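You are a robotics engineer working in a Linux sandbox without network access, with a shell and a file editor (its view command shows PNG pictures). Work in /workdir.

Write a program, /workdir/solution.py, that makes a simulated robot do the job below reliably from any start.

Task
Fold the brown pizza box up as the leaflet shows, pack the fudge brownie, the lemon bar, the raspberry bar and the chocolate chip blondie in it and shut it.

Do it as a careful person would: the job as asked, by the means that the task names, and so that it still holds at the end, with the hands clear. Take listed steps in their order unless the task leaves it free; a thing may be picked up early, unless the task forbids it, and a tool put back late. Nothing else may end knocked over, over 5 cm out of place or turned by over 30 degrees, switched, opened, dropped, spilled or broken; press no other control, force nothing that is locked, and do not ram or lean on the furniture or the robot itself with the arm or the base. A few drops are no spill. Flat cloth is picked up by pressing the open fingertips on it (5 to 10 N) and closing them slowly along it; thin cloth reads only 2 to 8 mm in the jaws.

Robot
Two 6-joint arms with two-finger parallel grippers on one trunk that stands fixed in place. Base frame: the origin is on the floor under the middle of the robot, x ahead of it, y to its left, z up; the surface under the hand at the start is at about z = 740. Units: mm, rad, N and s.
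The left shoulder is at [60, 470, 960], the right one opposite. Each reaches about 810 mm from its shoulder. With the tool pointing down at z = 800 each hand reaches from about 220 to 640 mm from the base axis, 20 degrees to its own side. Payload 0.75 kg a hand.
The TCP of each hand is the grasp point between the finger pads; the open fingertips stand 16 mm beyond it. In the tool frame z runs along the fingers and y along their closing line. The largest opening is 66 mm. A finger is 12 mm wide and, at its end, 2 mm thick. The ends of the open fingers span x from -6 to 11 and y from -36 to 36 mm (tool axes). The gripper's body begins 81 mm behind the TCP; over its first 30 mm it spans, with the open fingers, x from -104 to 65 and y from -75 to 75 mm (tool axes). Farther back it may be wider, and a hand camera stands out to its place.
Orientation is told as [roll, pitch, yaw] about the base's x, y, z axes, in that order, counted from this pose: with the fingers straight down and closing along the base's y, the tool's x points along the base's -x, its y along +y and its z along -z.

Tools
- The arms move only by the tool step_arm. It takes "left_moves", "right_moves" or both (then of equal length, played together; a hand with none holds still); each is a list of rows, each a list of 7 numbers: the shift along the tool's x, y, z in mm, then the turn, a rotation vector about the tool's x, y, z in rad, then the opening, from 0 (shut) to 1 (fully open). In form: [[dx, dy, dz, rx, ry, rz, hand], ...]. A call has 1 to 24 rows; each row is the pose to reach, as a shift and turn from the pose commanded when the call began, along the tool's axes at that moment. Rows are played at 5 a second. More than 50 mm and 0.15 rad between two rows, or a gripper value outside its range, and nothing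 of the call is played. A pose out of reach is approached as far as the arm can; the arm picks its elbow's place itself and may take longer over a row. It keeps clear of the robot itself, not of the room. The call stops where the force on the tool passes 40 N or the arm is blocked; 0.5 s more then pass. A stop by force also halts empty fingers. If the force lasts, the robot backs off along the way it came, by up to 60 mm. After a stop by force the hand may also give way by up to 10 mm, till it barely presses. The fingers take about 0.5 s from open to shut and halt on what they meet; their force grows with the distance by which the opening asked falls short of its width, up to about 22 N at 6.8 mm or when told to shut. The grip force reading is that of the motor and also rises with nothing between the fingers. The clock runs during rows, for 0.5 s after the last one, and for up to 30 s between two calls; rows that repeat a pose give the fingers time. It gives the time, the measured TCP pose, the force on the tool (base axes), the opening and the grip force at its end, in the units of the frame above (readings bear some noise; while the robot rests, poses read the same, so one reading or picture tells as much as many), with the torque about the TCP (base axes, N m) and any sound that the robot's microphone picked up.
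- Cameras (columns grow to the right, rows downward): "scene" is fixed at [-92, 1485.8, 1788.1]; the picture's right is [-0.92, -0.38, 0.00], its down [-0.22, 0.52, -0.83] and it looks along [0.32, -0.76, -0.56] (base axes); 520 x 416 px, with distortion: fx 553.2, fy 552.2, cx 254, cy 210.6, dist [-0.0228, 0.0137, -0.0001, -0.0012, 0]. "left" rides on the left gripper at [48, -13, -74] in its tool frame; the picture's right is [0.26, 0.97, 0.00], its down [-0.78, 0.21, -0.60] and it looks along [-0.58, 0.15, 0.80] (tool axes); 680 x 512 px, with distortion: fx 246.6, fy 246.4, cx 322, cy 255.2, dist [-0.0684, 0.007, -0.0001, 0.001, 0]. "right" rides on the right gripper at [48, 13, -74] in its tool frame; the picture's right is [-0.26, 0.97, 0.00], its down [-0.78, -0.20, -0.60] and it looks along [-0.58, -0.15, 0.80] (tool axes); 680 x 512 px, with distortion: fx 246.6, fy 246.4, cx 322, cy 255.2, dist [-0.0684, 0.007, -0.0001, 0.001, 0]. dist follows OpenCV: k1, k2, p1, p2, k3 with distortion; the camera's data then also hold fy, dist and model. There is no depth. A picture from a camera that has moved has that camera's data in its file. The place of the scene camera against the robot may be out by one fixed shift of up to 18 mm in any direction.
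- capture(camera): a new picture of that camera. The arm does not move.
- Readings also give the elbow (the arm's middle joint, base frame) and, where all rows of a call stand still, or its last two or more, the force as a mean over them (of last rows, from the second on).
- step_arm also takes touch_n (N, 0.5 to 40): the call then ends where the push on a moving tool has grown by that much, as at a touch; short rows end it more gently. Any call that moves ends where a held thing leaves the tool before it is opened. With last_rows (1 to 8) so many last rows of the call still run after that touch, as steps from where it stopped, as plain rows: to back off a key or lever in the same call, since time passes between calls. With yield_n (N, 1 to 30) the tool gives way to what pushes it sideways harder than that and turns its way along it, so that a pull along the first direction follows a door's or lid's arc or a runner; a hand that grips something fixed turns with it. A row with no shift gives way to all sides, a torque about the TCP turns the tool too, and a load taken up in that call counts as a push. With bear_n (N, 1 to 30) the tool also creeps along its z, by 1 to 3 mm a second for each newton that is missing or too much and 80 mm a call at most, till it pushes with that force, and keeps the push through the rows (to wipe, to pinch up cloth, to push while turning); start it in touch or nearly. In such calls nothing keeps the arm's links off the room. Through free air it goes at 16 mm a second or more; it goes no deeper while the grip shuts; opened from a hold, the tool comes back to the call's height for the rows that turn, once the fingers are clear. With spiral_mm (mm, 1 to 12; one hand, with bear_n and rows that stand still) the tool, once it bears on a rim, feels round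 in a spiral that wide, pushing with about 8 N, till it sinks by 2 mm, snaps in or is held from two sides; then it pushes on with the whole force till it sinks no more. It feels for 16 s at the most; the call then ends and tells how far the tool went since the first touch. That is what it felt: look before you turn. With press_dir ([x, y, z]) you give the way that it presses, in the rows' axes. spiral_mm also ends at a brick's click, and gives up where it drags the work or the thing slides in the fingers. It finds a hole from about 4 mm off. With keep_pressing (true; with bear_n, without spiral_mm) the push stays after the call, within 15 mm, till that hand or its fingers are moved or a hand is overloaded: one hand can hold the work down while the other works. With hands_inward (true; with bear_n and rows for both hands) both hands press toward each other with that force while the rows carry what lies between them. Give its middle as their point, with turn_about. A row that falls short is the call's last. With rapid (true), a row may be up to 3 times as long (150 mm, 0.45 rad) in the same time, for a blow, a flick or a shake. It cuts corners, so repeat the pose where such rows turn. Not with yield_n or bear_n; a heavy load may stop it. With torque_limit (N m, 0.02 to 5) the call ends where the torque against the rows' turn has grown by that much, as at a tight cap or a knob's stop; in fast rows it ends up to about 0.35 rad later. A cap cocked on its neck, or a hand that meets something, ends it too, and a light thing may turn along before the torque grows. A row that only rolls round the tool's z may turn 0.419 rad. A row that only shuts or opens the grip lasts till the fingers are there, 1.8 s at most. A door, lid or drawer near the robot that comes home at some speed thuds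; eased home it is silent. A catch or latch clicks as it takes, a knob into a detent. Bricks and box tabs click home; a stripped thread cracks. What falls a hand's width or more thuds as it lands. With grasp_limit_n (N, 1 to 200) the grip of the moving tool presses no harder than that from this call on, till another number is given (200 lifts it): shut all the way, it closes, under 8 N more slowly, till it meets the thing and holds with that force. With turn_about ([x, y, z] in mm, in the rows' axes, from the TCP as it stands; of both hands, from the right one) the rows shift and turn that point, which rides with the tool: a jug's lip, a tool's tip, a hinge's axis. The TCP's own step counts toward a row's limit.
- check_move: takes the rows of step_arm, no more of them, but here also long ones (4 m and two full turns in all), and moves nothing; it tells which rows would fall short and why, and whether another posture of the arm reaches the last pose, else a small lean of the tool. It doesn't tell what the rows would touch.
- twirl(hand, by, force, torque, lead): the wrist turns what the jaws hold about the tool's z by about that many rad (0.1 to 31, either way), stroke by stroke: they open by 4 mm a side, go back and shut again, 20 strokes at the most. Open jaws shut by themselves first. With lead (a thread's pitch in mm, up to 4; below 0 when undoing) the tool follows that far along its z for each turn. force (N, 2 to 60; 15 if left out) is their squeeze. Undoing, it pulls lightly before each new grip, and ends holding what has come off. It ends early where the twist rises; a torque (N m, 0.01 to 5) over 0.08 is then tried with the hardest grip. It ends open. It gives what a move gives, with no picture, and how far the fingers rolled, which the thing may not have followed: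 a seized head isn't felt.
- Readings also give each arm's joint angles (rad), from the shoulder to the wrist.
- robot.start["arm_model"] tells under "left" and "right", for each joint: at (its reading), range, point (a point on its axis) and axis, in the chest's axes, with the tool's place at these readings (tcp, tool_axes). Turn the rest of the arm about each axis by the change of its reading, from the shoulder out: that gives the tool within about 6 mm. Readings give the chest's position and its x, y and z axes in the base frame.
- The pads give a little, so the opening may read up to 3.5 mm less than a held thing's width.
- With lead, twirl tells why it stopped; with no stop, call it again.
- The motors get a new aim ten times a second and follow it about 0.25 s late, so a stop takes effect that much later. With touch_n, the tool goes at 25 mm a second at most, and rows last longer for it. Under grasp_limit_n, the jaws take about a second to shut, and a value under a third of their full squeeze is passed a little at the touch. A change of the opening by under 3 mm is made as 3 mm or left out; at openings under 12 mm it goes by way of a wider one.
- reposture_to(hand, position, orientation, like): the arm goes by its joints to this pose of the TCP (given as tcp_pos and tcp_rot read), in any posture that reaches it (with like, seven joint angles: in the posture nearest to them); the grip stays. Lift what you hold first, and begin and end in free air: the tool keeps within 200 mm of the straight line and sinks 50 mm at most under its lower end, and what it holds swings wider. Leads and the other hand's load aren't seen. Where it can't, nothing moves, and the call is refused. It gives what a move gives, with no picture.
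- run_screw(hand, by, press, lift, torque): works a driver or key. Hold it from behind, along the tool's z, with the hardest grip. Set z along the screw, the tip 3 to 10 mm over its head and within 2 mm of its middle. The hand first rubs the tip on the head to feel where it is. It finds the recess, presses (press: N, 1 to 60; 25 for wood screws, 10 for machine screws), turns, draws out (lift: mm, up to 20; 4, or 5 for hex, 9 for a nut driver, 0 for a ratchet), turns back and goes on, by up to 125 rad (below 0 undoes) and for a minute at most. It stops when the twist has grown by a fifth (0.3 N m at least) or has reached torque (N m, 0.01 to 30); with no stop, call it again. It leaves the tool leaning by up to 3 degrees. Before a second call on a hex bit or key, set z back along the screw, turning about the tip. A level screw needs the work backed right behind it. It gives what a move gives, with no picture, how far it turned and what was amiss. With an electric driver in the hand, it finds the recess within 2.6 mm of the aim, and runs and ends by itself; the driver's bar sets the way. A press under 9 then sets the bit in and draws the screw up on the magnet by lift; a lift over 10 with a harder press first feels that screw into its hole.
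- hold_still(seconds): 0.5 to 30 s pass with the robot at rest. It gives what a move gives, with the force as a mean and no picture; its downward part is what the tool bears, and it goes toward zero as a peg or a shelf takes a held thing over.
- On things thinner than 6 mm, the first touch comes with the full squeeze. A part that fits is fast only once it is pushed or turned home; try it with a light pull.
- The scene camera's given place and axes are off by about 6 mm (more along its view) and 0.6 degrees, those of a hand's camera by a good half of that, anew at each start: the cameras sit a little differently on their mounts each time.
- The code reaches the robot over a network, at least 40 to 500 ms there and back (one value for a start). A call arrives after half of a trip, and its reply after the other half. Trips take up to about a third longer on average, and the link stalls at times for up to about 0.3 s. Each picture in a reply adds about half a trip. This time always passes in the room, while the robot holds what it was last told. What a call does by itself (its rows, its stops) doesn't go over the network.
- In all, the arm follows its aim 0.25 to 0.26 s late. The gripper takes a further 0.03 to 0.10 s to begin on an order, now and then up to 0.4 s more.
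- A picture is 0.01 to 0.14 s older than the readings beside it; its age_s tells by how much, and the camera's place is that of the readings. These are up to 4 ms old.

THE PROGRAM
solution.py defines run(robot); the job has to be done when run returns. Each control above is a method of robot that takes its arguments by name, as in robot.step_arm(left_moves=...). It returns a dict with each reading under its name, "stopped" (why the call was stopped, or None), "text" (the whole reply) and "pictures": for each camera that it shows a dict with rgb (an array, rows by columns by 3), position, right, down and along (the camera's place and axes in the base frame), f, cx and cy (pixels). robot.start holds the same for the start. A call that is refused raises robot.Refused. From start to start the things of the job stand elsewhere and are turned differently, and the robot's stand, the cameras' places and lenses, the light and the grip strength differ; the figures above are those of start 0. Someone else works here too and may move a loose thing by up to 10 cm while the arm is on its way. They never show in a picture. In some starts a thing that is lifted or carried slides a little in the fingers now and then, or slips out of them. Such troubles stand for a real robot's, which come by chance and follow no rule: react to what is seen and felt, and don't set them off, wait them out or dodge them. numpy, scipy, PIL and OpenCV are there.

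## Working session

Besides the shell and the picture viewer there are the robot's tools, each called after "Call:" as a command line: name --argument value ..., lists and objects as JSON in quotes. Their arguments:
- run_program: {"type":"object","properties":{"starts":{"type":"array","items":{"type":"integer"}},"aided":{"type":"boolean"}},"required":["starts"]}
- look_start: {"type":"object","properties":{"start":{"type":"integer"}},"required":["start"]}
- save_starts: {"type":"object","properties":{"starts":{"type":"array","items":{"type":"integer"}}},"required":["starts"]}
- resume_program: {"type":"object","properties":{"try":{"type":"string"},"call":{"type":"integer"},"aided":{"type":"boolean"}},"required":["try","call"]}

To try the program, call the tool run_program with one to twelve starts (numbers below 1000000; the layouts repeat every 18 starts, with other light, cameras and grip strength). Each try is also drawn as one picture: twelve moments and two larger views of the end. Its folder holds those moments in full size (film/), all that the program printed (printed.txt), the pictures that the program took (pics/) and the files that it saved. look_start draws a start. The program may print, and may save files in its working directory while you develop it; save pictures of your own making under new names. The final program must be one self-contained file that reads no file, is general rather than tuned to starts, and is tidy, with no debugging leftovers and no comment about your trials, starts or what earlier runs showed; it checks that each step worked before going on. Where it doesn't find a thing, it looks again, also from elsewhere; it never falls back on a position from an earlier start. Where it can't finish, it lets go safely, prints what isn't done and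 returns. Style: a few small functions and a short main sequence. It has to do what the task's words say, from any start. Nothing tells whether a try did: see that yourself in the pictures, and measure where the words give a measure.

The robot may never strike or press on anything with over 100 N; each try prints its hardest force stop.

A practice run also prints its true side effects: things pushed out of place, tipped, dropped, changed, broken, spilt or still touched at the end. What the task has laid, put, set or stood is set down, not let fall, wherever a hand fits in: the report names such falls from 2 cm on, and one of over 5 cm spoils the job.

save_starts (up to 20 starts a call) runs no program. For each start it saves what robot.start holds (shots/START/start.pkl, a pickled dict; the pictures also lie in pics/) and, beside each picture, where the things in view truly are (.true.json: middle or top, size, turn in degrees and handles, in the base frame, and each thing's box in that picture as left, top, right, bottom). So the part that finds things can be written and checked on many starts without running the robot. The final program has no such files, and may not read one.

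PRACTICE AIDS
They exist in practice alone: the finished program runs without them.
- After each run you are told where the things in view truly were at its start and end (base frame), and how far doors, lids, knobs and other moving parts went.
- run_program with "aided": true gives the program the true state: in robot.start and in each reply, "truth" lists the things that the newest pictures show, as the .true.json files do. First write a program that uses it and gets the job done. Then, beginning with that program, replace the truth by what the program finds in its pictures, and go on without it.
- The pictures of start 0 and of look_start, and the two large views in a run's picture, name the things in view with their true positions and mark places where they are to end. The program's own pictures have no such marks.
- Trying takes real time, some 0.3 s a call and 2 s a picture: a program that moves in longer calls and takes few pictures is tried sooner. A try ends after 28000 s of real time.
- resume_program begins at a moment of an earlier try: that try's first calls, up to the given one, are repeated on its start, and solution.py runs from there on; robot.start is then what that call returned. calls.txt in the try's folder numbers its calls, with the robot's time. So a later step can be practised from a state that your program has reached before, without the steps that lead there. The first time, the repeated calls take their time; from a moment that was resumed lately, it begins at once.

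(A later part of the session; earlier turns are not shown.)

```bash
cd /workdir; ls; ls runs | tail -5; cat src/base.py src/kin.py src/arm0.py
```

```text
last.py
mk.py
off.py
pics
runs
shots
solution.py
src
start0
t1.py
t2.py
t3.py
t4.py
t5.py
t6.py
t7.py
t8.py
tools.py
top.py
v
040_start0
041_start0
041_start1
041_start10
042_start0
import numpy as np, pickle, cv2
from scipy.spatial.transform import Rotation as Rot
from numpy.linalg import inv, norm
np.set_printoptions(precision=1,suppress=True,linewidth=220)
R0=np.diag([-1.,1,-1])
TIP=16.0
def rot_of(rpy): return Rot.from_euler('xyz',rpy).as_matrix()@R0
def pose(p=(0,0,0),R=None):
    T=np.eye(4); T[:3,3]=p
    if R is not None: T[:3,:3]=R
    return T
def turn(axis,deg): return Rot.from_rotvec(np.radians(deg)*np.array(axis,float)/norm(axis)).as_matrix()
def about(point,axis,deg):
    R=turn(axis,deg); return pose(np.array(point)-R@point,R)
def axes(z,y):
    z=np.array(z,float); z/=norm(z); y=np.array(y,float); y-=z*(y@z); y/=norm(y); return np.c_[np.cross(y,z),y,z]
def at(p,R,local=(0,0,TIP)): return pose(np.array(p,float)-R@local,R)
def rotvec(R): return Rot.from_matrix(R).as_rotvec()
def between(A,B,t):
    return pose(A[:3,3]+(B[:3,3]-A[:3,3])*t,A[:3,:3]@Rot.from_rotvec(rotvec(A[:3,:3].T@B[:3,:3])*t).as_matrix())
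def xf(T,P): return np.asarray(P,float)@T[:3,:3].T+T[:3,3]
X,Y,Z=np.eye(3)
JOINTS = [0, 1, 3, 4, 5, 6]
class Kin:
    def __init__(s, m, chest):
        s.axis = np.array(m['axis'])[JOINTS]; s.axis /= np.linalg.norm(s.axis, axis=1)[:, None]
        s.point = np.array(m['point'])[JOINTS] + chest
        s.at = np.array(m['at'])[JOINTS]; s.range = np.array(m['range'])[JOINTS]
        u, _, vt = np.linalg.svd(np.array(m['tool_axes']).T)
        s.home = pose(np.array(m['tcp']) + chest, u @ vt)
    def fk(s, q, jac=False):
        Rs = Rot.from_rotvec(s.axis * (q - s.at)[:, None]).as_matrix()
        R = np.eye(3); t = np.zeros(3); A = []; P = []
        for a, p, Ri in zip(s.axis, s.point, Rs):
            A.append(R @ a); P.append(R @ p + t)
            t = t + R @ (p - Ri @ p); R = R @ Ri
        T = pose(t, R) @ s.home
        if not jac: return T
        A = np.array(A); P = np.array(P)
        return T, np.vstack([np.cross(A, T[:3, 3] - P).T, A.T])
    def ik(s, T, q):
        q = np.array(q, float); W = np.array([1, 1, 1, 200, 200, 200.])
        for _ in range(40):
            C, J = s.fk(q, True)
            e = W * np.r_[T[:3, 3] - C[:3, 3], Rot.from_matrix(T[:3, :3] @ C[:3, :3].T).as_rotvec()]
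            if np.linalg.norm(e) < 0.02: break
            J = J * W[:, None]
            dq = np.linalg.solve(J.T @ J + 4 * np.eye(6), J.T @ e)
            q = np.clip(q + dq * min(1, 0.4 / np.abs(dq).max()), *s.range.T)
        return q, np.linalg.norm(e)
LOG=[]
class Arm:
    def __init__(s,robot,h,state=None):
        s.r=robot; s.h=h; st=robot.start
        s.kin=Kin(MODEL[h],np.array([0,0,960.]))
        s.note(st); s.q=s.qr.copy(); s.lean=np.zeros(6); s.load=None; s.bias=np.zeros(6); s.g=st[h+'_finger_gap']/66
        s.cmd=pose(s.read[:3,3]+[0,0,3.5],R0)
        if state: s.q,s.lean,s.g,s.cmd=state
    def note(s,r):
        s.read=pose(r[s.h+'_tcp_pos'],rot_of(r[s.h+'_tcp_rot'])); s.qr=s.kin.ik(s.read,np.array(r[s.h+'_joint angles'])[JOINTS])[0]
        s.F=np.array(r[s.h+'_contact_force']); s.M=np.array(r[s.h+'_moment']); s.gap=r[s.h+'_finger_gap']
    @property
    def T(s): return s.kin.fk(s.q)
    def aim(s,q,lean):
        T,J=s.kin.fk(q,True); dq=0
        if s.load is not None:
            F=np.array(s.load[0],float); dq=J.T@np.r_[F,np.cross(T[:3,:3]@s.load[1],F)]/1000/np.array([200,250,150,40,40,40.])
        u=np.hypot(*(T[:2,3]-s.kin.point[1][:2]))/500-1
        band=np.array([1.8,20.5+15*u,7.2,3,3.5,2.2])/1000
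        return s.kin.fk(q+dq+s.bias+lean*band+np.array([0,-0.0155-0.02*u,0,0,0,0]))
    def line(s,T,g=None,v=20,w=0.1,A=None):
        A=s.T if A is None else A
        n=int(max(1,np.ceil(norm(T[:3,3]-A[:3,3])/v),np.ceil(norm(rotvec(A[:3,:3].T@T[:3,:3]))/w)))
        return [(between(A,T,i/n),s.g if g is None else g) for i in range(1,n+1)]
    def aims(s,path):
        out=[]; last=s.cmd
        for T,g in path:
            q,e=s.kin.ik(T,s.q)
            if e>0.5: raise RuntimeError(f'{s.h} unreachable {T[:3,3]} {e} {q}')
            s.lean=np.clip(s.lean+(q-s.q)/0.002,-1,1); s.q=q; C=s.aim(q,s.lean)
            n=int(max(1,np.ceil(norm(C[:3,3]-last[:3,3])/48),np.ceil(norm(rotvec(last[:3,:3].T@C[:3,:3]))/0.145)))
            out+=[(between(last,C,i/n),g) for i in range(1,n+1)]; last=C; s.g=g
        return out
    def rows(s,aims):
        D=[inv(s.cmd)@C for C,_ in aims]; s.cmd=aims[-1][0]
        return [[*map(float,d[:3,3]),*map(float,rotvec(d[:3,:3])),float(g)] for d,(_,g) in zip(D,aims)]
    def follow(s,path,**k): return play({s:path},**k)
    def go(s,T,g=None,v=20,w=0.1,hold=0,**k):
        p=s.line(T,g,v,w); return s.follow(p+p[-1:]*hold,**k)
    def learn(s): s.bias=s.bias+s.q-s.qr; s.q=s.qr.copy()
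    def air(s,T,g=None,**k):
        s.load=None; s.go(T,g,**{'v':40,'w':0.14,**k}); s.learn()
    def touch(s,T,depth=5):
        s.go(pose([0,0,-depth])@T,v=4); dz=s.read[2,3]-T[2,3]; s.q=s.qr.copy(); return dz
    def bear(s,path,n,**k): return s.follow(path,bear_n=n,press_dir=[*map(float,s.cmd[:3,:3].T@-Z)],**k)
    def sync(s):
        C=s.cmd; q=s.q; like=[*map(float,q[:2]),0.,*map(float,q[2:])]
        r=ROBOT.reposture_to(hand=s.h,position=[*map(float,C[:3,3])],orientation=[*map(float,Rot.from_matrix(C[:3,:3]@R0).as_euler('xyz'))],like=like)
        for a in ARMS: a.note(r)
        global LAST; LAST=r
    def err(s): return s.read[:3,3]-s.T[:3,3]
def play(paths,**k):
    A={a:a.aims(p) for a,p in paths.items()}; n=max(map(len,A.values()))
    A={a:v+v[-1:]*(n-len(v)) for a,v in A.items()}
    for i in range(0,n,24):
        r=ROBOT.step_arm(**{a.h+'_moves':a.rows(v[i:i+24]) for a,v in A.items()},**k)
        for a in ARMS: a.note(r)
        extra=[l for l in r['text'].split('\n') if not l.startswith(('left_','right_','time_s','chest','left joints','right joints','stops so far','hardest press'))]
        if extra: print('   !',extra)
        for a in A:
            if a.h+' hand out of reach' in r['text']: a.cmd=a.aim(a.qr,a.lean); a.q=a.qr.copy()
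        if r['stopped']:
            for a in A: a.q=a.qr.copy(); a.lean=np.zeros(6); a.cmd=a.read.copy()
            break
    global LAST; LAST=r
    return r
TRUTH={}
def see(c,quiet=False):
    r=ROBOT.capture(camera=c); truth(r,quiet); return r['pictures'][c]
def truth(r=None,quiet=False):
    r=r or LAST
    for t in r.get('truth',[]): TRUTH[t['name'].replace('brown pizza box','').strip() or 'box']=t
    names=[t['name'].replace('brown pizza box','').strip() for t in r.get('truth',[]) if 'now' in t and abs(t['now'])>0.5]
    b=TRUTH.get('box')
    if b and not quiet: print('  box',b['centre'],b['yaw'],'tilt',b['tilt'],{n:TRUTH[n]['now'] for n in names})
def boxpose():
    b=TRUTH['box']; return pose([*b['centre'][:2],740],turn(Z,b['yaw']))
def setup(robot):
    global ROBOT,ARMS,MODEL,LAST
    ROBOT=robot; LAST=robot.start; MODEL=robot.start['arm_model']; ARMS=[Arm(robot,'left'),Arm(robot,'right')]; truth(); return ARMS
```

```bash
cd /workdir; cat src/dev.py src/ops.py src/e2.py mk.py
```

```text
import base64
CALLS=0; S={}
class Counted:
    def __init__(s,r): s._r=r; s.start=r.start; s.Refused=r.Refused
    def __getattr__(s,n):
        f=getattr(s._r,n)
        def g(**k):
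            global CALLS
            r=f(**k); CALLS+=1; return r
        return g
def mark(name):
    st=dict(calls=CALLS,S=S,TRUTH=TRUTH,MODEL=MODEL,LAST={k:v for k,v in LAST.items() if k!='pictures'},arms=[{k:v for k,v in a.__dict__.items() if k not in('r','kin')} for a in ARMS])
    pickle.dump(st,open(f'state_{name}.pkl','wb')); print('== mark',name,CALLS)
def run(robot):
    global ROBOT,ARMS,MODEL,LAST,CALLS,L,R
    robot=Counted(robot)
    if RESUME:
        st=pickle.loads(base64.b64decode(RESUME)); CALLS=st['calls']; S.update(st['S']); TRUTH.update(st['TRUTH']); MODEL=st['MODEL']; LAST=st['LAST']; ROBOT=robot
        ARMS=[]
        for d in st['arms']:
            a=Arm.__new__(Arm); a.__dict__.update(d); a.r=robot; a.kin=Kin(MODEL[a.h],np.array([0,0,960.])); ARMS.append(a)
    else: setup(robot)
    L,R=ARMS
    main()
def st(tag='',a=None):
    a=a or L; truth(quiet=True); b=TRUTH['box']
    print(f'{tag:7s} e',a.err(),np.degrees(rotvec(a.read[:3,:3]@a.T[:3,:3].T)),'F',a.F.round().astype(int),'M',(a.M*100).round().astype(int),'gap',a.gap,'box',np.array(b['centre']).astype(int),b['yaw'],b['tilt'],' '.join(f"{''.join(w[0] for w in n.split())}={t['now']:.0f}" for n,t in TRUTH.items() if 'now' in t and abs(t['now'])>1.5))
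def toward(A,p):
    d=A.kin.point[1]-p; d[2]=0; return d/norm(d)
def frame(A,B,hinge,out,f=None):
    """x out of the box, z up, origin on the table under the hinge; f = side of the outer finger"""
    out=np.array(out,float); H=B@pose(hinge,np.c_[out,np.cross(Z,out),Z])
    f=f or (1 if (H[:3,:3]@axes(-Z,X)[:,0])@toward(A,H[:3,3])>0 else -1)
    def O(x,z,a,gap=66,finger=1): return H@at([x,0,z],turn(-Y,a)@axes(-Z,f*X),(0,f*finger*gap/2,TIP))
    return O,f
def now(n): return TRUTH[n]['now'] if n in TRUTH else 0
def look(A=None): see((A or L).h,True)
def place(B,x,y,yaw): return pose([x,y,B[2,3]],turn(Z,yaw))
def sin(d): return np.sin(np.radians(d))
def cos(d): return np.cos(np.radians(d))
def tan(d): return np.tan(np.radians(d))
def rise(A,h=70,g=None):
    A.load=None; A.go(pose([0,0,h])@A.T,g,v=12); A.air(pose([0,0,5])@A.T)
def push(A,path,F,point,gain=(0.5,0.5,0.7),**k):
    """follow path pushing with F; the feed-forward is corrected from the force read at the end"""
    A.load=(F+A.extra,point); A.follow(path,**k); A.extra=A.extra+np.clip(np.array(gain)*(F+A.F),-5,5)
def pinch(A,B,hinge,out,W,N=21,G=10,tilt=45,f=None,th=0):
    O,f=frame(A,B,hinge,out,f); o=B[:3,:3]@out; ax=np.cross(o,Z); b=min(66-W*cos(th)-3,12); a=-4.5; g=min(66,W*cos(th)+b+3); x=g-b
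    A.air(O(x,70,a,g),g=g/66,grasp_limit_n=G); A.air(O(x,20,a,g)); A.air(O(x,6,a,g),v=5)
    A.go(O(x,-1,a,g),v=4); A.extra=np.zeros(3); z=-0.5; log=[A.F.round()]
    push(A,[(O(x,z,a,g),g/66)]*2,-0.6*N*Z,(0,f*20,TIP)); log.append(A.F.round())
    for i in range(14):
        a+=0.4
        push(A,[(O(x,z,a,g),g/66)]*2,-N*Z,(0,0,TIP)); share=-(A.M@ax)/(0.033*A.F[2]); log.append(A.F.round())
        if share>0.4 and A.F[2]>0.8*N: break
    print(*log); z=z+g*sin(-a)
    push(A,[(O(-b,z,a,g,-1),0.15)]*7,-N*Z,(0,0,TIP)); st(f'shut{a:.1f}',A)
    x=-b
    for a1,dx in ((8,3),(25,4),(tilt,4)):
        t=np.linspace(0,1,int((a1-a)/2.5)+2)[1:]; d=A.gap
        push(A,[(O(x-dx*u,z,a+(a1-a)*u,d,-1),0.15) for u in t],-N*Z-0.25*N*o,(0,-30*f,TIP),(0,0,0.7),grasp_limit_n=G+2); st(f'tilt{a1:.0f}',A); a=a1; x-=dx
        if A.gap<W-12: break
    rise(A,70,min(1,(A.gap+12)/66)); st('free',A)
def clamp(A,B,hinge,out,W,th,f=None,beta=None):
    O,f=frame(A,B,hinge,out,f)
    if beta is None: beta=np.clip(42-th,0,25)
    m=90-beta-th; E=np.array([W*cos(th),1.35+W*sin(th)]); u=np.array([sin(beta),cos(beta)]); n=np.array([cos(beta),-sin(beta)])
    s=min((E[1]-2.5)/cos(beta),26*cos(m)+4); gap=min(66,s*tan(m)+2.7/cos(m)+14); P=E-s*u+7*n
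    A.air(O(*(P+70*u),-beta,gap),g=gap/66,grasp_limit_n=200); A.air(O(*(P+(s+8)*u),-beta,gap),v=20); A.air(O(*(P+3*u),-beta,gap),v=8); A.go(O(*P,-beta,gap)); st('under',A)
    A.go(A.T,g=0); st('shut',A)
    r=W-s-2; A.go(O(r*u[0],1.35+r*u[1],-beta,0),v=4,hold=2); st('clamp',A); print('   s',s,'m',m,'gap',gap)
    return r,90-beta
def slide(A,B,B2):
    D=B2@inv(B); T=A.T; A.go(D@T,v=15,w=0.05); st('slide',A); return B2
def swing(A,B,hinge,out,r,a,b,f=None):
    O,f=frame(A,B,hinge,out,f)
    A.follow([(O(r*cos(u),1.35+r*sin(u),u-90,0),0) for u in np.linspace(a,b,int(abs(b-a)/5)+2)[1:]]); st(f'sw{b}',A)
def dwell(n):
    for i in range(n): ROBOT.hold_still(seconds=30)
def let_go(A,g=0.35):
    A.go(A.T,g=g,hold=1); A.air(A.T@pose([0,0,-60])); st('free',A)
def fold(name,hinge,out,W=53,to=None,to2=None,top=137,wait=2):
    for i in range(3):
        O,f=frame(L,boxpose(),hinge,out); L.air(O(10,90,0,0),g=1)
        look(); th=now(name); B=boxpose(); print('>>',name,th)
        if th>10: break
        pinch(L,B,hinge,out,W,th=th)
    r,u=clamp(L,B,hinge,out,W,th)
    swing(L,B,hinge,out,r,u,90)
    if to: B=slide(L,B,place(B,*to))
    swing(L,B,hinge,out,r,90,top); dwell(wait); swing(L,B,hinge,out,r,top,85)
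    if to2: B=slide(L,B,place(B,*to2))
    let_go(L); look()
def main():
    R.air(at([330,-300,1000],axes(-Z,Y)))
    fold('left side',[-91.4,0,0],-X,to=(410,220,3),to2=(380,230,3)); mark('l1')
    fold('right side',[91.4,30,0],X,to2=(410,220,3)); mark('r1')
import sys,base64,pickle,glob
exp=sys.argv[1]; res='RESUME=None\n'
if len(sys.argv)>2:
    d=glob.glob(f'runs/{int(sys.argv[2]):03d}_*')[0] if sys.argv[2].isdigit() else sys.argv[2]
    b=open(glob.glob(f'{d}/**/state_{sys.argv[3]}.pkl',recursive=True)[0],'rb').read()
    res=f'RESUME={base64.b64encode(b)!r}\n'; print('try',d,'call',pickle.loads(b)['calls'])
open('solution.py','w').write(''.join(open(f'src/{f}.py').read() for f in ['base','kin','arm0','dev','ops',exp])+res)
```

View /workdir/start0/pics/000_scene.png

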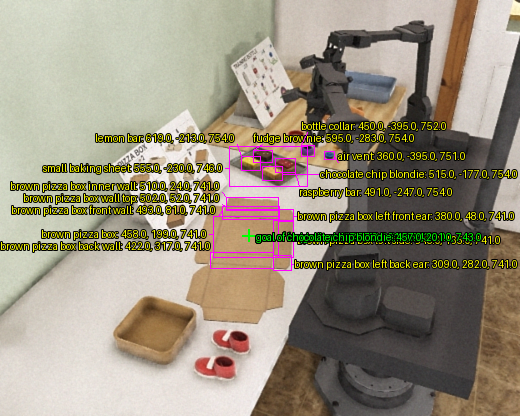

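```bash
cd /workdir; cat tools.py last.py off.py t8.py src/e4.py; cat shots/0/pics/*scene*.true.json | head -c 3000
```

```text
import numpy as np, json, cv2
from PIL import Image
from scipy.spatial.transform import Rotation as Rot
def load(p):
    d=json.load(open(p+'.json')); d={k:(np.array(v) if isinstance(v,list) else v) for k,v in d.items()}
    d['rgb']=np.array(Image.open(p+'.png').convert('RGB')); return d
def camT(pic):
    T=np.eye(4); R=np.c_[pic['right'],pic['down'],pic['along']]; u,_,vt=np.linalg.svd(R); T[:3,:3]=u@vt; T[:3,3]=pic['position']; return T
def proj(pic,T,P):
    Q=(np.asarray(P,float)-T[:3,3])@T[:3,:3]
    x=Q[...,0]/Q[...,2]; y=Q[...,1]/Q[...,2]; k1,k2,p1,p2,k3=pic['dist']; r2=x*x+y*y
    s=1+k1*r2+k2*r2*r2
    return np.stack([pic['f']*(x*s+2*p1*x*y+p2*(r2+2*x*x))+pic['cx'],pic['fy']*(y*s+p1*(r2+2*y*y)+2*p2*x*y)+pic['cy']],-1)
def boxT(x,y,yaw,z=740):
    T=np.eye(4); T[:3,:3]=Rot.from_euler('z',yaw,degrees=True).as_matrix(); T[:3,3]=[x,y,z]; return T
def rect(pic,T,xr=(-170,170),yr=(-240,410),z=3,s=2):
    X,Y=np.meshgrid(np.arange(xr[0]*s,xr[1]*s)/s,np.arange(yr[0]*s,yr[1]*s)/s,indexing='ij')
    uv=proj(pic,T,np.stack([X,Y,np.full_like(X,z)],-1)).astype(np.float32)
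    return cv2.remap(pic['rgb'],uv[...,0],uv[...,1],cv2.INTER_CUBIC)
def sheet(files,out='v/a.png',cols=2,scale=1.0):
    ims=[Image.open(f).convert('RGB') if isinstance(f,str) else Image.fromarray(f) for f in files]
    w=int(max(i.size[0] for i in ims)*scale); h=int(max(i.size[1] for i in ims)*scale)
    W=Image.new('RGB',(w*cols,h*((len(ims)+cols-1)//cols)))
    for j,i in enumerate(ims): W.paste(i.resize((int(i.size[0]*scale),int(i.size[1]*scale)),Image.LANCZOS),(w*(j%cols),h*(j//cols)))
    W.save(out)
import sys,glob,os
from tools import *
d=sorted(glob.glob('runs/*'),key=os.path.getmtime)[-1]
a=sys.argv[1:]
if a and a[0].startswith('runs/'): d=a.pop(0)
print(d)
if not a or a[0]!='q': print(open(d+'/printed.txt').read()[-9000:])
else: a.pop(0)
f=[x for x in sorted(glob.glob(d+'/pics/*.png')) if not os.path.basename(x).startswith('000')]
if a: f=eval('f['+a[0]+']')
print([os.path.basename(x)[:-4] for x in f])
if f: sheet(f,'v/a.png',2 if len(f)<=4 else 3 if len(f)<=9 else 4,1.0 if len(f)<=2 else 0.9 if len(f)<=4 else 0.66 if len(f)<=9 else 0.5)
exec(open('/workdir/src/base.py').read()); exec(open('/workdir/src/kin.py').read())
ST=pickle.load(open('/workdir/shots/0/start.pkl','rb'))
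KIN={h:Kin(ST['arm_model'][h],np.array([0,0,960.])) for h in('left','right')}
exec(open('off.py').read())
import glob
np.set_printoptions(precision=2,linewidth=200)
def links(k,q):
    Rs = Rot.from_rotvec(k.axis * (q - k.at)[:, None]).as_matrix(); R = np.eye(3); t = np.zeros(3); A = []; P = []
    for a, p, Ri in zip(k.axis, k.point, Rs):
        A.append(R @ a); P.append(R @ p + t); t = t + R @ (p - Ri @ p); R = R @ Ri
    return np.array(A),np.array(P),(pose(t,R)@k.home)
def grav(k,q):
    A,P,T=links(k,q); M=[(P[2],2),(P[4],5),(T[:3,3]-120*T[:3,2],6)]
    return np.array([[(A[j]@np.cross(p-P[j],-Z)/1000*9.81 if j<n else 0) for p,n in M] for j in range(6)])
sets={}
for st in ():
    log=pickle.load(open(f'runs/027_start{st}/log.pkl','rb'))
    for h in('left','right'):
        D=[l for l in log if l[0]==h]; k=KIN[h]; rows=[]
        for p,d in zip(D,D[1:]):
            qr=d[5][JOINTS]; rows.append((qr-p[5][JOINTS],(d[1]-qr)*1000,grav(k,qr),np.zeros(6),True))
        sets[st,h]=rows
for st in (0,):
    D,MODEL=pickle.load(open(f'runs/042_start{st}/data.pkl','rb')); k=Kin(MODEL['left'],np.array([0,0,960.])); rows=[]
    for a,b in zip(D,D[1:]):
        T,J=k.fk(b['q'],True); tau=J[:3].T@b['F']/1000+J[3:].T@b['M']
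        rows.append((b['q']-a['q'],(b['qc']-b['q'])*1000,grav(k,b['q']),-tau*(b['tag']!='air'),b['tag']=='air'))
    sets[st,'left']=rows
m=np.array([1.0,1.0,1.0])
for key,rows in sets.items():
    dq,e,G,P,air=[np.array(x) for x in zip(*rows)]; g=G@m
    print(key,len(rows))
    for j in range(6):
        ok=(np.abs(dq[:,j])>0.006)&(np.abs(dq).max(1)<0.35); s=np.sign(dq[:,j]); one=np.ones(len(s))
        F=[one,s]+([g[:,j],s*np.abs(g[:,j]-P[:,j])] if j in(1,2) else [])+([P[:,j]] if not air.all() else [])
        Xm=np.array(F).T[ok]; c=np.linalg.lstsq(Xm,e[ok,j],rcond=None)[0]; r=e[ok,j]-Xm@c
        print(f'  j{j+1} n{ok.sum()}',c,'res %.2f'%r.std(),'air res %.2f'%r[air[ok]].std(),'g',g[:,j].min().round(1),g[:,j].max().round(1))
DATA=[]
def rec(A,tag):
    qc=A.kin.ik(A.cmd,A.q)[0]; DATA.append(dict(tag=tag,qc=qc,q=A.qr.copy(),qd=A.q.copy(),F=A.F.copy(),M=A.M.copy(),lean=A.lean.copy(),stopped=LAST['stopped'],joints=LAST[A.h+'_joint angles']))
def main():
    R.air(at([330,-300,1000],axes(-Z,Y))); L.sync()
    rng=np.random.default_rng(1)
    for p in [(330,480,740),(560,420,740),(400,200,740)]:
        p=np.array(p,float); d=toward(L,p); R1=axes(-Z,np.cross(-Z,d))
        L.air(at(p+[0,0,90],R1),g=0); L.sync()
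        for i in range(14):
            L.go(at(p+[0,0,60]+rng.normal(size=3)*8,turn(rng.normal(size=3),8)@R1),w=0.03,v=5); rec(L,'air')
        L.air(at(p+[0,0,40],R1)); z=40
        while z>-40:
            z-=5; L.go(at(p+[0,0,z],R1),v=5)
            if L.err()[2]>2.5: break
        p=xf(L.read,(0,0,TIP)); L.extra=np.zeros(3)
        for N in (10,18):
            L.load=(-N*Z,(0,0,TIP)); L.go(at(p,R1),hold=1); rec(L,'press')
            for i in range(16):
                ax=rng.normal(size=3); an=rng.uniform(0,6.3); L.load=(-N*Z+0.15*N*np.array([np.cos(an),np.sin(an),0]),(0,0,TIP))
                L.go(at(p,turn(ax,8)@R1),w=0.04); rec(L,f'c{N}')
        rise(L)
    pickle.dump((DATA,MODEL),open('data.pkl','wb'))
{"time_s": 0.0, "things": [{"name": "brown pizza box", "centre": [458.0, 199.0, 741.0], "size": [183.0, 193.0, 3.0], "yaw": 17.0, "tilt": 0, "foot_top_z": [740.0, 743.0], "box": [213, 216, 278, 257]}, {"name": "fudge brownie", "centre": [595.0, -283.0, 754.0], "size": [42.0, 64.0, 20.0], "yaw": 74.0, "tilt": 0, "foot_top_z": [744.0, 764.0], "box": [253, 150, 272, 162]}, {"name": "brown pizza box inside", "top": [457.0, 201.0, 743.0], "size": [156.0, 156.0], "yaw": 17.0}, {"name": "lemon bar", "centre": [619.0, -213.0, 754.0], "size": [42.0, 64.0, 20.0], "yaw": 72.0, "tilt": 0, "foot_top_z": [744.0, 764.0], "box": [241, 156, 260, 170]}, {"name": "raspberry bar", "centre": [491.0, -247.0, 754.0], "size": [42.0, 64.0, 20.0], "yaw": 70.0, "tilt": 0, "foot_top_z": [744.0, 764.0], "box": [275, 158, 295, 172]}, {"name": "chocolate chip blondie", "centre": [515.0, -177.0, 754.0], "size": [42.0, 64.0, 20.0], "yaw": 68.0, "tilt": 0, "foot_top_z": [744.0, 764.0], "box": [262, 166, 282, 180]}, {"name": "brown pizza box left front ear", "centre": [380.0, 48.0, 741.0], "handles":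 [[397.0, 29.0, 741.0]], "moves": "turns", "axis": [-0.96, -0.29, 0.0], "pivot": [371.0, 76.0, 741.0], "now": -0.0, "shut_open": [90.0, 0.0], "box": [278, 209, 293, 221]}, {"name": "brown pizza box left side", "centre": [345.0, 165.0, 741.0], "moves": "turns", "axis": [-0.29, 0.96, 0.0], "pivot": [370.0, 173.0, 741.0], "now": 0.0, "shut_open": [90.0, 0.0], "box": [273, 220, 293, 257]}, {"name": "brown pizza box front wall", "centre": [493.0, 81.0, 741.0], "moves": "turns", "axis": [-0.96, -0.29, 0.0], "pivot": [486.0, 107.0, 741.0], "now": -0.0, "shut_open": [90.0, 0.0], "box": [222, 206, 279, 219]}, {"name": "brown pizza box left back ear", "centre": [309.0, 282.0, 741.0], "handles": [[313.0, 307.0, 741.0]], "moves": "turns", "axis": [0.96, 0.29, 0.0], "pivot": [317.0, 254.0, 741.0], "now": 0.0, "shut_open": [90.0, 0.0], "box": [273, 255, 291, 270]}, {"name": "brown pizza box wall top", "centre": [502.0, 52.0, 741.0], "moves": "turns", "axis": [-0.96, -0.29, 0.0], "pivot": [501.0, 56.0, 741.0], "now": -0.0, "shut_open": [90.0, 0.0], "box": [226, 206, 278, 210]}, {"name": "brown pizza box inner wall", "centre": [510.0, 24.0, 741.0], "handles": [[516.0, 7.0, 741.0]], "moves": "turns", "axis": [-0.96, -0.29, 0.0], "pivot": [503.0, 49.0, 741.0], "now": -0.0, "shut_open": [90.0, 0.0], "box": [226, 197, 278, 209]}, {"name": "air vent", "centre": [360.0, -395.0, 751.0], "size": [41.0, 41.0, 22.0], "yaw": -90.0, "tilt": 0, "foot_top_z": [740.0, 762.0], "box": [324, 151, 334, 159]}, {"name": "bottle collar", "centre": [450.0, -395.0, 752.0], "size": [54.0, 54.0, 24.0], "yaw": -90.0, "tilt": 0, "foot_top_z": [740.0, 764.0], "box": [301, 145, 314, 156]}, {"name": "small baking sheet", "centre": [555.0, -230.0, 746.0], "size": [170.0, 250.0, 12.0], "yaw": 71.0, "tilt": 0, "foot_top_z":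 [740.0, 752.0], "box": [229, 146, 307, 186]}, {"name": "brown pizza box back wall", "centre": [422.0, 317.0, 741
```

```bash
cd /workdir; sed -i 's/^for st in ():/for st in (0,4,11):/' t8.py; python t8.py 2>&1 | tail -60; cat src/e3.py
```

```text
Traceback (most recent call last):
  File "/workdir/t8.py", line 14, in <module>
    log=pickle.load(open(f'runs/027_start{st}/log.pkl','rb'))
                    ~~~~^^^^^^^^^^^^^^^^^^^^^^^^^^^^^^^^^^^^
FileNotFoundError: [Errno 2] No such file or directory: 'runs/027_start11/log.pkl'
def pinch2(A,B,name,hinge,out,W,N=22,G=7,drag=0.3,f=None,ff=0.2,yaw=0,pitch=22,a1=4):
    O0,f=frame(A,B,hinge,out,f); o=B[:3,:3]@out; ax=np.cross(o,Z); b=min(66-W-3,12); a=-4.5; g=min(66,W+b+3); x=g-b; sg=np.sign(pitch)
    def O(x,z,a,g,fin=1,p=0): return O0(x,z,a,g,fin)@about((0,0,TIP),Z,-f*sg*yaw)@about((-6*sg,0,TIP),Y,p)
    A.air(O(x,70,a,g),g=g/66,grasp_limit_n=G); A.air(O(x,20,a,g)); A.air(O(x,6,a,g),v=5)
    A.go(O(x,-1,a,g),v=4); A.extra=np.zeros(3); z=-0.5
    push(A,[(O(x,z,a,g),g/66)]*2,-0.6*N*Z,(0,f*20,TIP))
    for i in range(14):
        a+=0.4
        push(A,[(O(x,z,a,g),g/66)]*2,-N*Z,(0,0,TIP)); share=-(A.M@ax)/(0.033*A.F[2])
        if share>0.2 and A.F[2]>0.8*N: break
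    a0=a; z=z+g*sin(-a)
    def rep(t):
        truth(quiet=True); H=inv(boxpose()@pose(hinge,np.c_[out,np.cross(Z,out),Z])); T=H@A.read; ar=np.degrees(np.arctan2(T[0,2],-T[2,2])); tip=xf(T,[(6*sg,f*A.gap/2,TIP),(-6*sg,f*A.gap/2,TIP)]); th=now(name); ti=xf(T,(-6*sg,-f*A.gap/2,TIP))
        print(f'{t:6s} a {ar:5.1f} th {th:5.1f} ovA,B {1.35+W*sin(th)+1.35*cos(th)-tip[:,2]} inner {ti} gap {A.gap} Fin {A.F@o:5.1f} Fz {A.F[2]:5.1f}')
    print('>>',name,N,G,yaw,pitch)
    push(A,[(O(-b,z,a0,g,-1),0.15)]*7,-N*Z,(0,0,TIP)); rep('shut')
    x=-b; p=0
    for a2,p2 in [(a1,0),(a1,pitch/2),(a1,pitch),(12,pitch),(20,pitch),(30,pitch),(45,pitch)]:
        t=np.linspace(0,1,5)[1:]; d=A.gap; dx=drag*(a2-a)
        push(A,[(O(x-dx*u,z,a+(a2-a)*u,d,-1,p+(p2-p)*u),0.15) for u in t],-N*Z-ff*N*o,(0,-30*f,TIP),(0,0,0.7)); rep(f'{a2},{p2:.0f}'); a=a2; p=p2; x-=dx
        if A.gap<W-8: break
    rise(A,70,min(1,(A.gap+12)/66)); st('free',A)
def main():
    R.air(at([330,-300,1000],axes(-Z,Y)))
    for name,h,o,W,k in [('left side',[-91.4,0,0],-X,53,dict(yaw=0,pitch=22)),('right side',[91.4,60,0],X,53,dict(yaw=4,pitch=22)),('left lid wing',[-85.6,240,0],-X,45,dict(yaw=0,pitch=-22)),('right lid wing',[85.6,240,0],X,45,dict(yaw=4,pitch=-22))]:
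        O,f=frame(L,boxpose(),h,o); L.air(O(10,90,0,0),g=1); look()
        try: pinch2(L,boxpose(),name,h,np.array(o),W,**k)
        except RuntimeError as e: print(e); L.q=L.qr.copy(); rise(L,70,1)
    mark('p')
```

```bash
cd /workdir; ls runs | grep 027; sed -i 's/^for st in (0,4,11):/for st in (0,4):/' t8.py; python t8.py 2>&1 | tail -60
```

```text
027_start0
027_start4
(0, 'left') 143
  j1 n113 [-0.18  2.44  5.3 ] res 2.08 air res 1.76 g 0.0 0.0
  j2 n113 [35.35 12.26 -5.1   0.84  5.15] res 9.49 air res 7.97 g 5.4 12.9
  j3 n119 [-0.07  4.98 -1.    0.87  2.15] res 2.83 air res 2.57 g 2.4 5.3
  j4 n120 [ 0.11  4.33 10.89] res 4.25 air res 3.59 g -0.1 0.1
  j5 n120 [-2.62  6.72  3.8 ] res 6.31 air res 3.50 g -0.1 0.1
  j6 n118 [-0.54  5.49 35.57] res 5.76 air res 4.22 g -0.0 0.0
(0, 'right') 149
  j1 n121 [0.97 3.56] res 2.23 air res 2.23 g 0.0 0.0
  j2 n120 [11.5  10.68 -2.66  0.91] res 3.80 air res 3.80 g 4.8 14.2
  j3 n120 [-11.56  24.68   1.47  -3.22] res 5.78 air res 5.78 g 4.0 5.9
  j4 n121 [-6.15  3.28] res 4.13 air res 4.13 g -0.2 0.4
  j5 n121 [0.67 5.51] res 4.65 air res 4.65 g -0.5 0.3
  j6 n120 [4.03 3.31] res 4.14 air res 4.14 g -0.0 0.0
(4, 'left') 149
  j1 n121 [-0.46  2.92] res 1.88 air res 1.88 g 0.0 0.0
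  j2 n121 [10.88 11.8  -2.72  0.67] res 3.80 air res 3.80 g 5.3 14.2
  j3 n120 [-18.6    6.     4.09   0.68] res 4.73 air res 4.73 g 4.3 6.0
  j4 n121 [-1.5   3.04] res 7.14 air res 7.14 g -0.3 0.3
  j5 n120 [-7.49  3.47] res 3.83 air res 3.83 g -0.4 0.3
  j6 n121 [0.51 2.9 ] res 7.75 air res 7.75 g -0.0 0.0
(4, 'right') 149
  j1 n121 [0.46 2.43] res 2.09 air res 2.09 g 0.0 0.0
  j2 n121 [15.1  10.42 -2.97  0.88] res 4.13 air res 4.13 g 4.9 14.3
  j3 n121 [-18.36  15.1    3.52  -1.4 ] res 8.38 air res 8.38 g 4.0 5.9
  j4 n121 [-2.45  2.7 ] res 3.54 air res 3.54 g -0.2 0.4
  j5 n120 [-2.89  3.78] res 4.43 air res 4.43 g -0.5 0.3
  j6 n120 [4.38 3.02] res 3.44 air res 3.44 g -0.0 0.0
```

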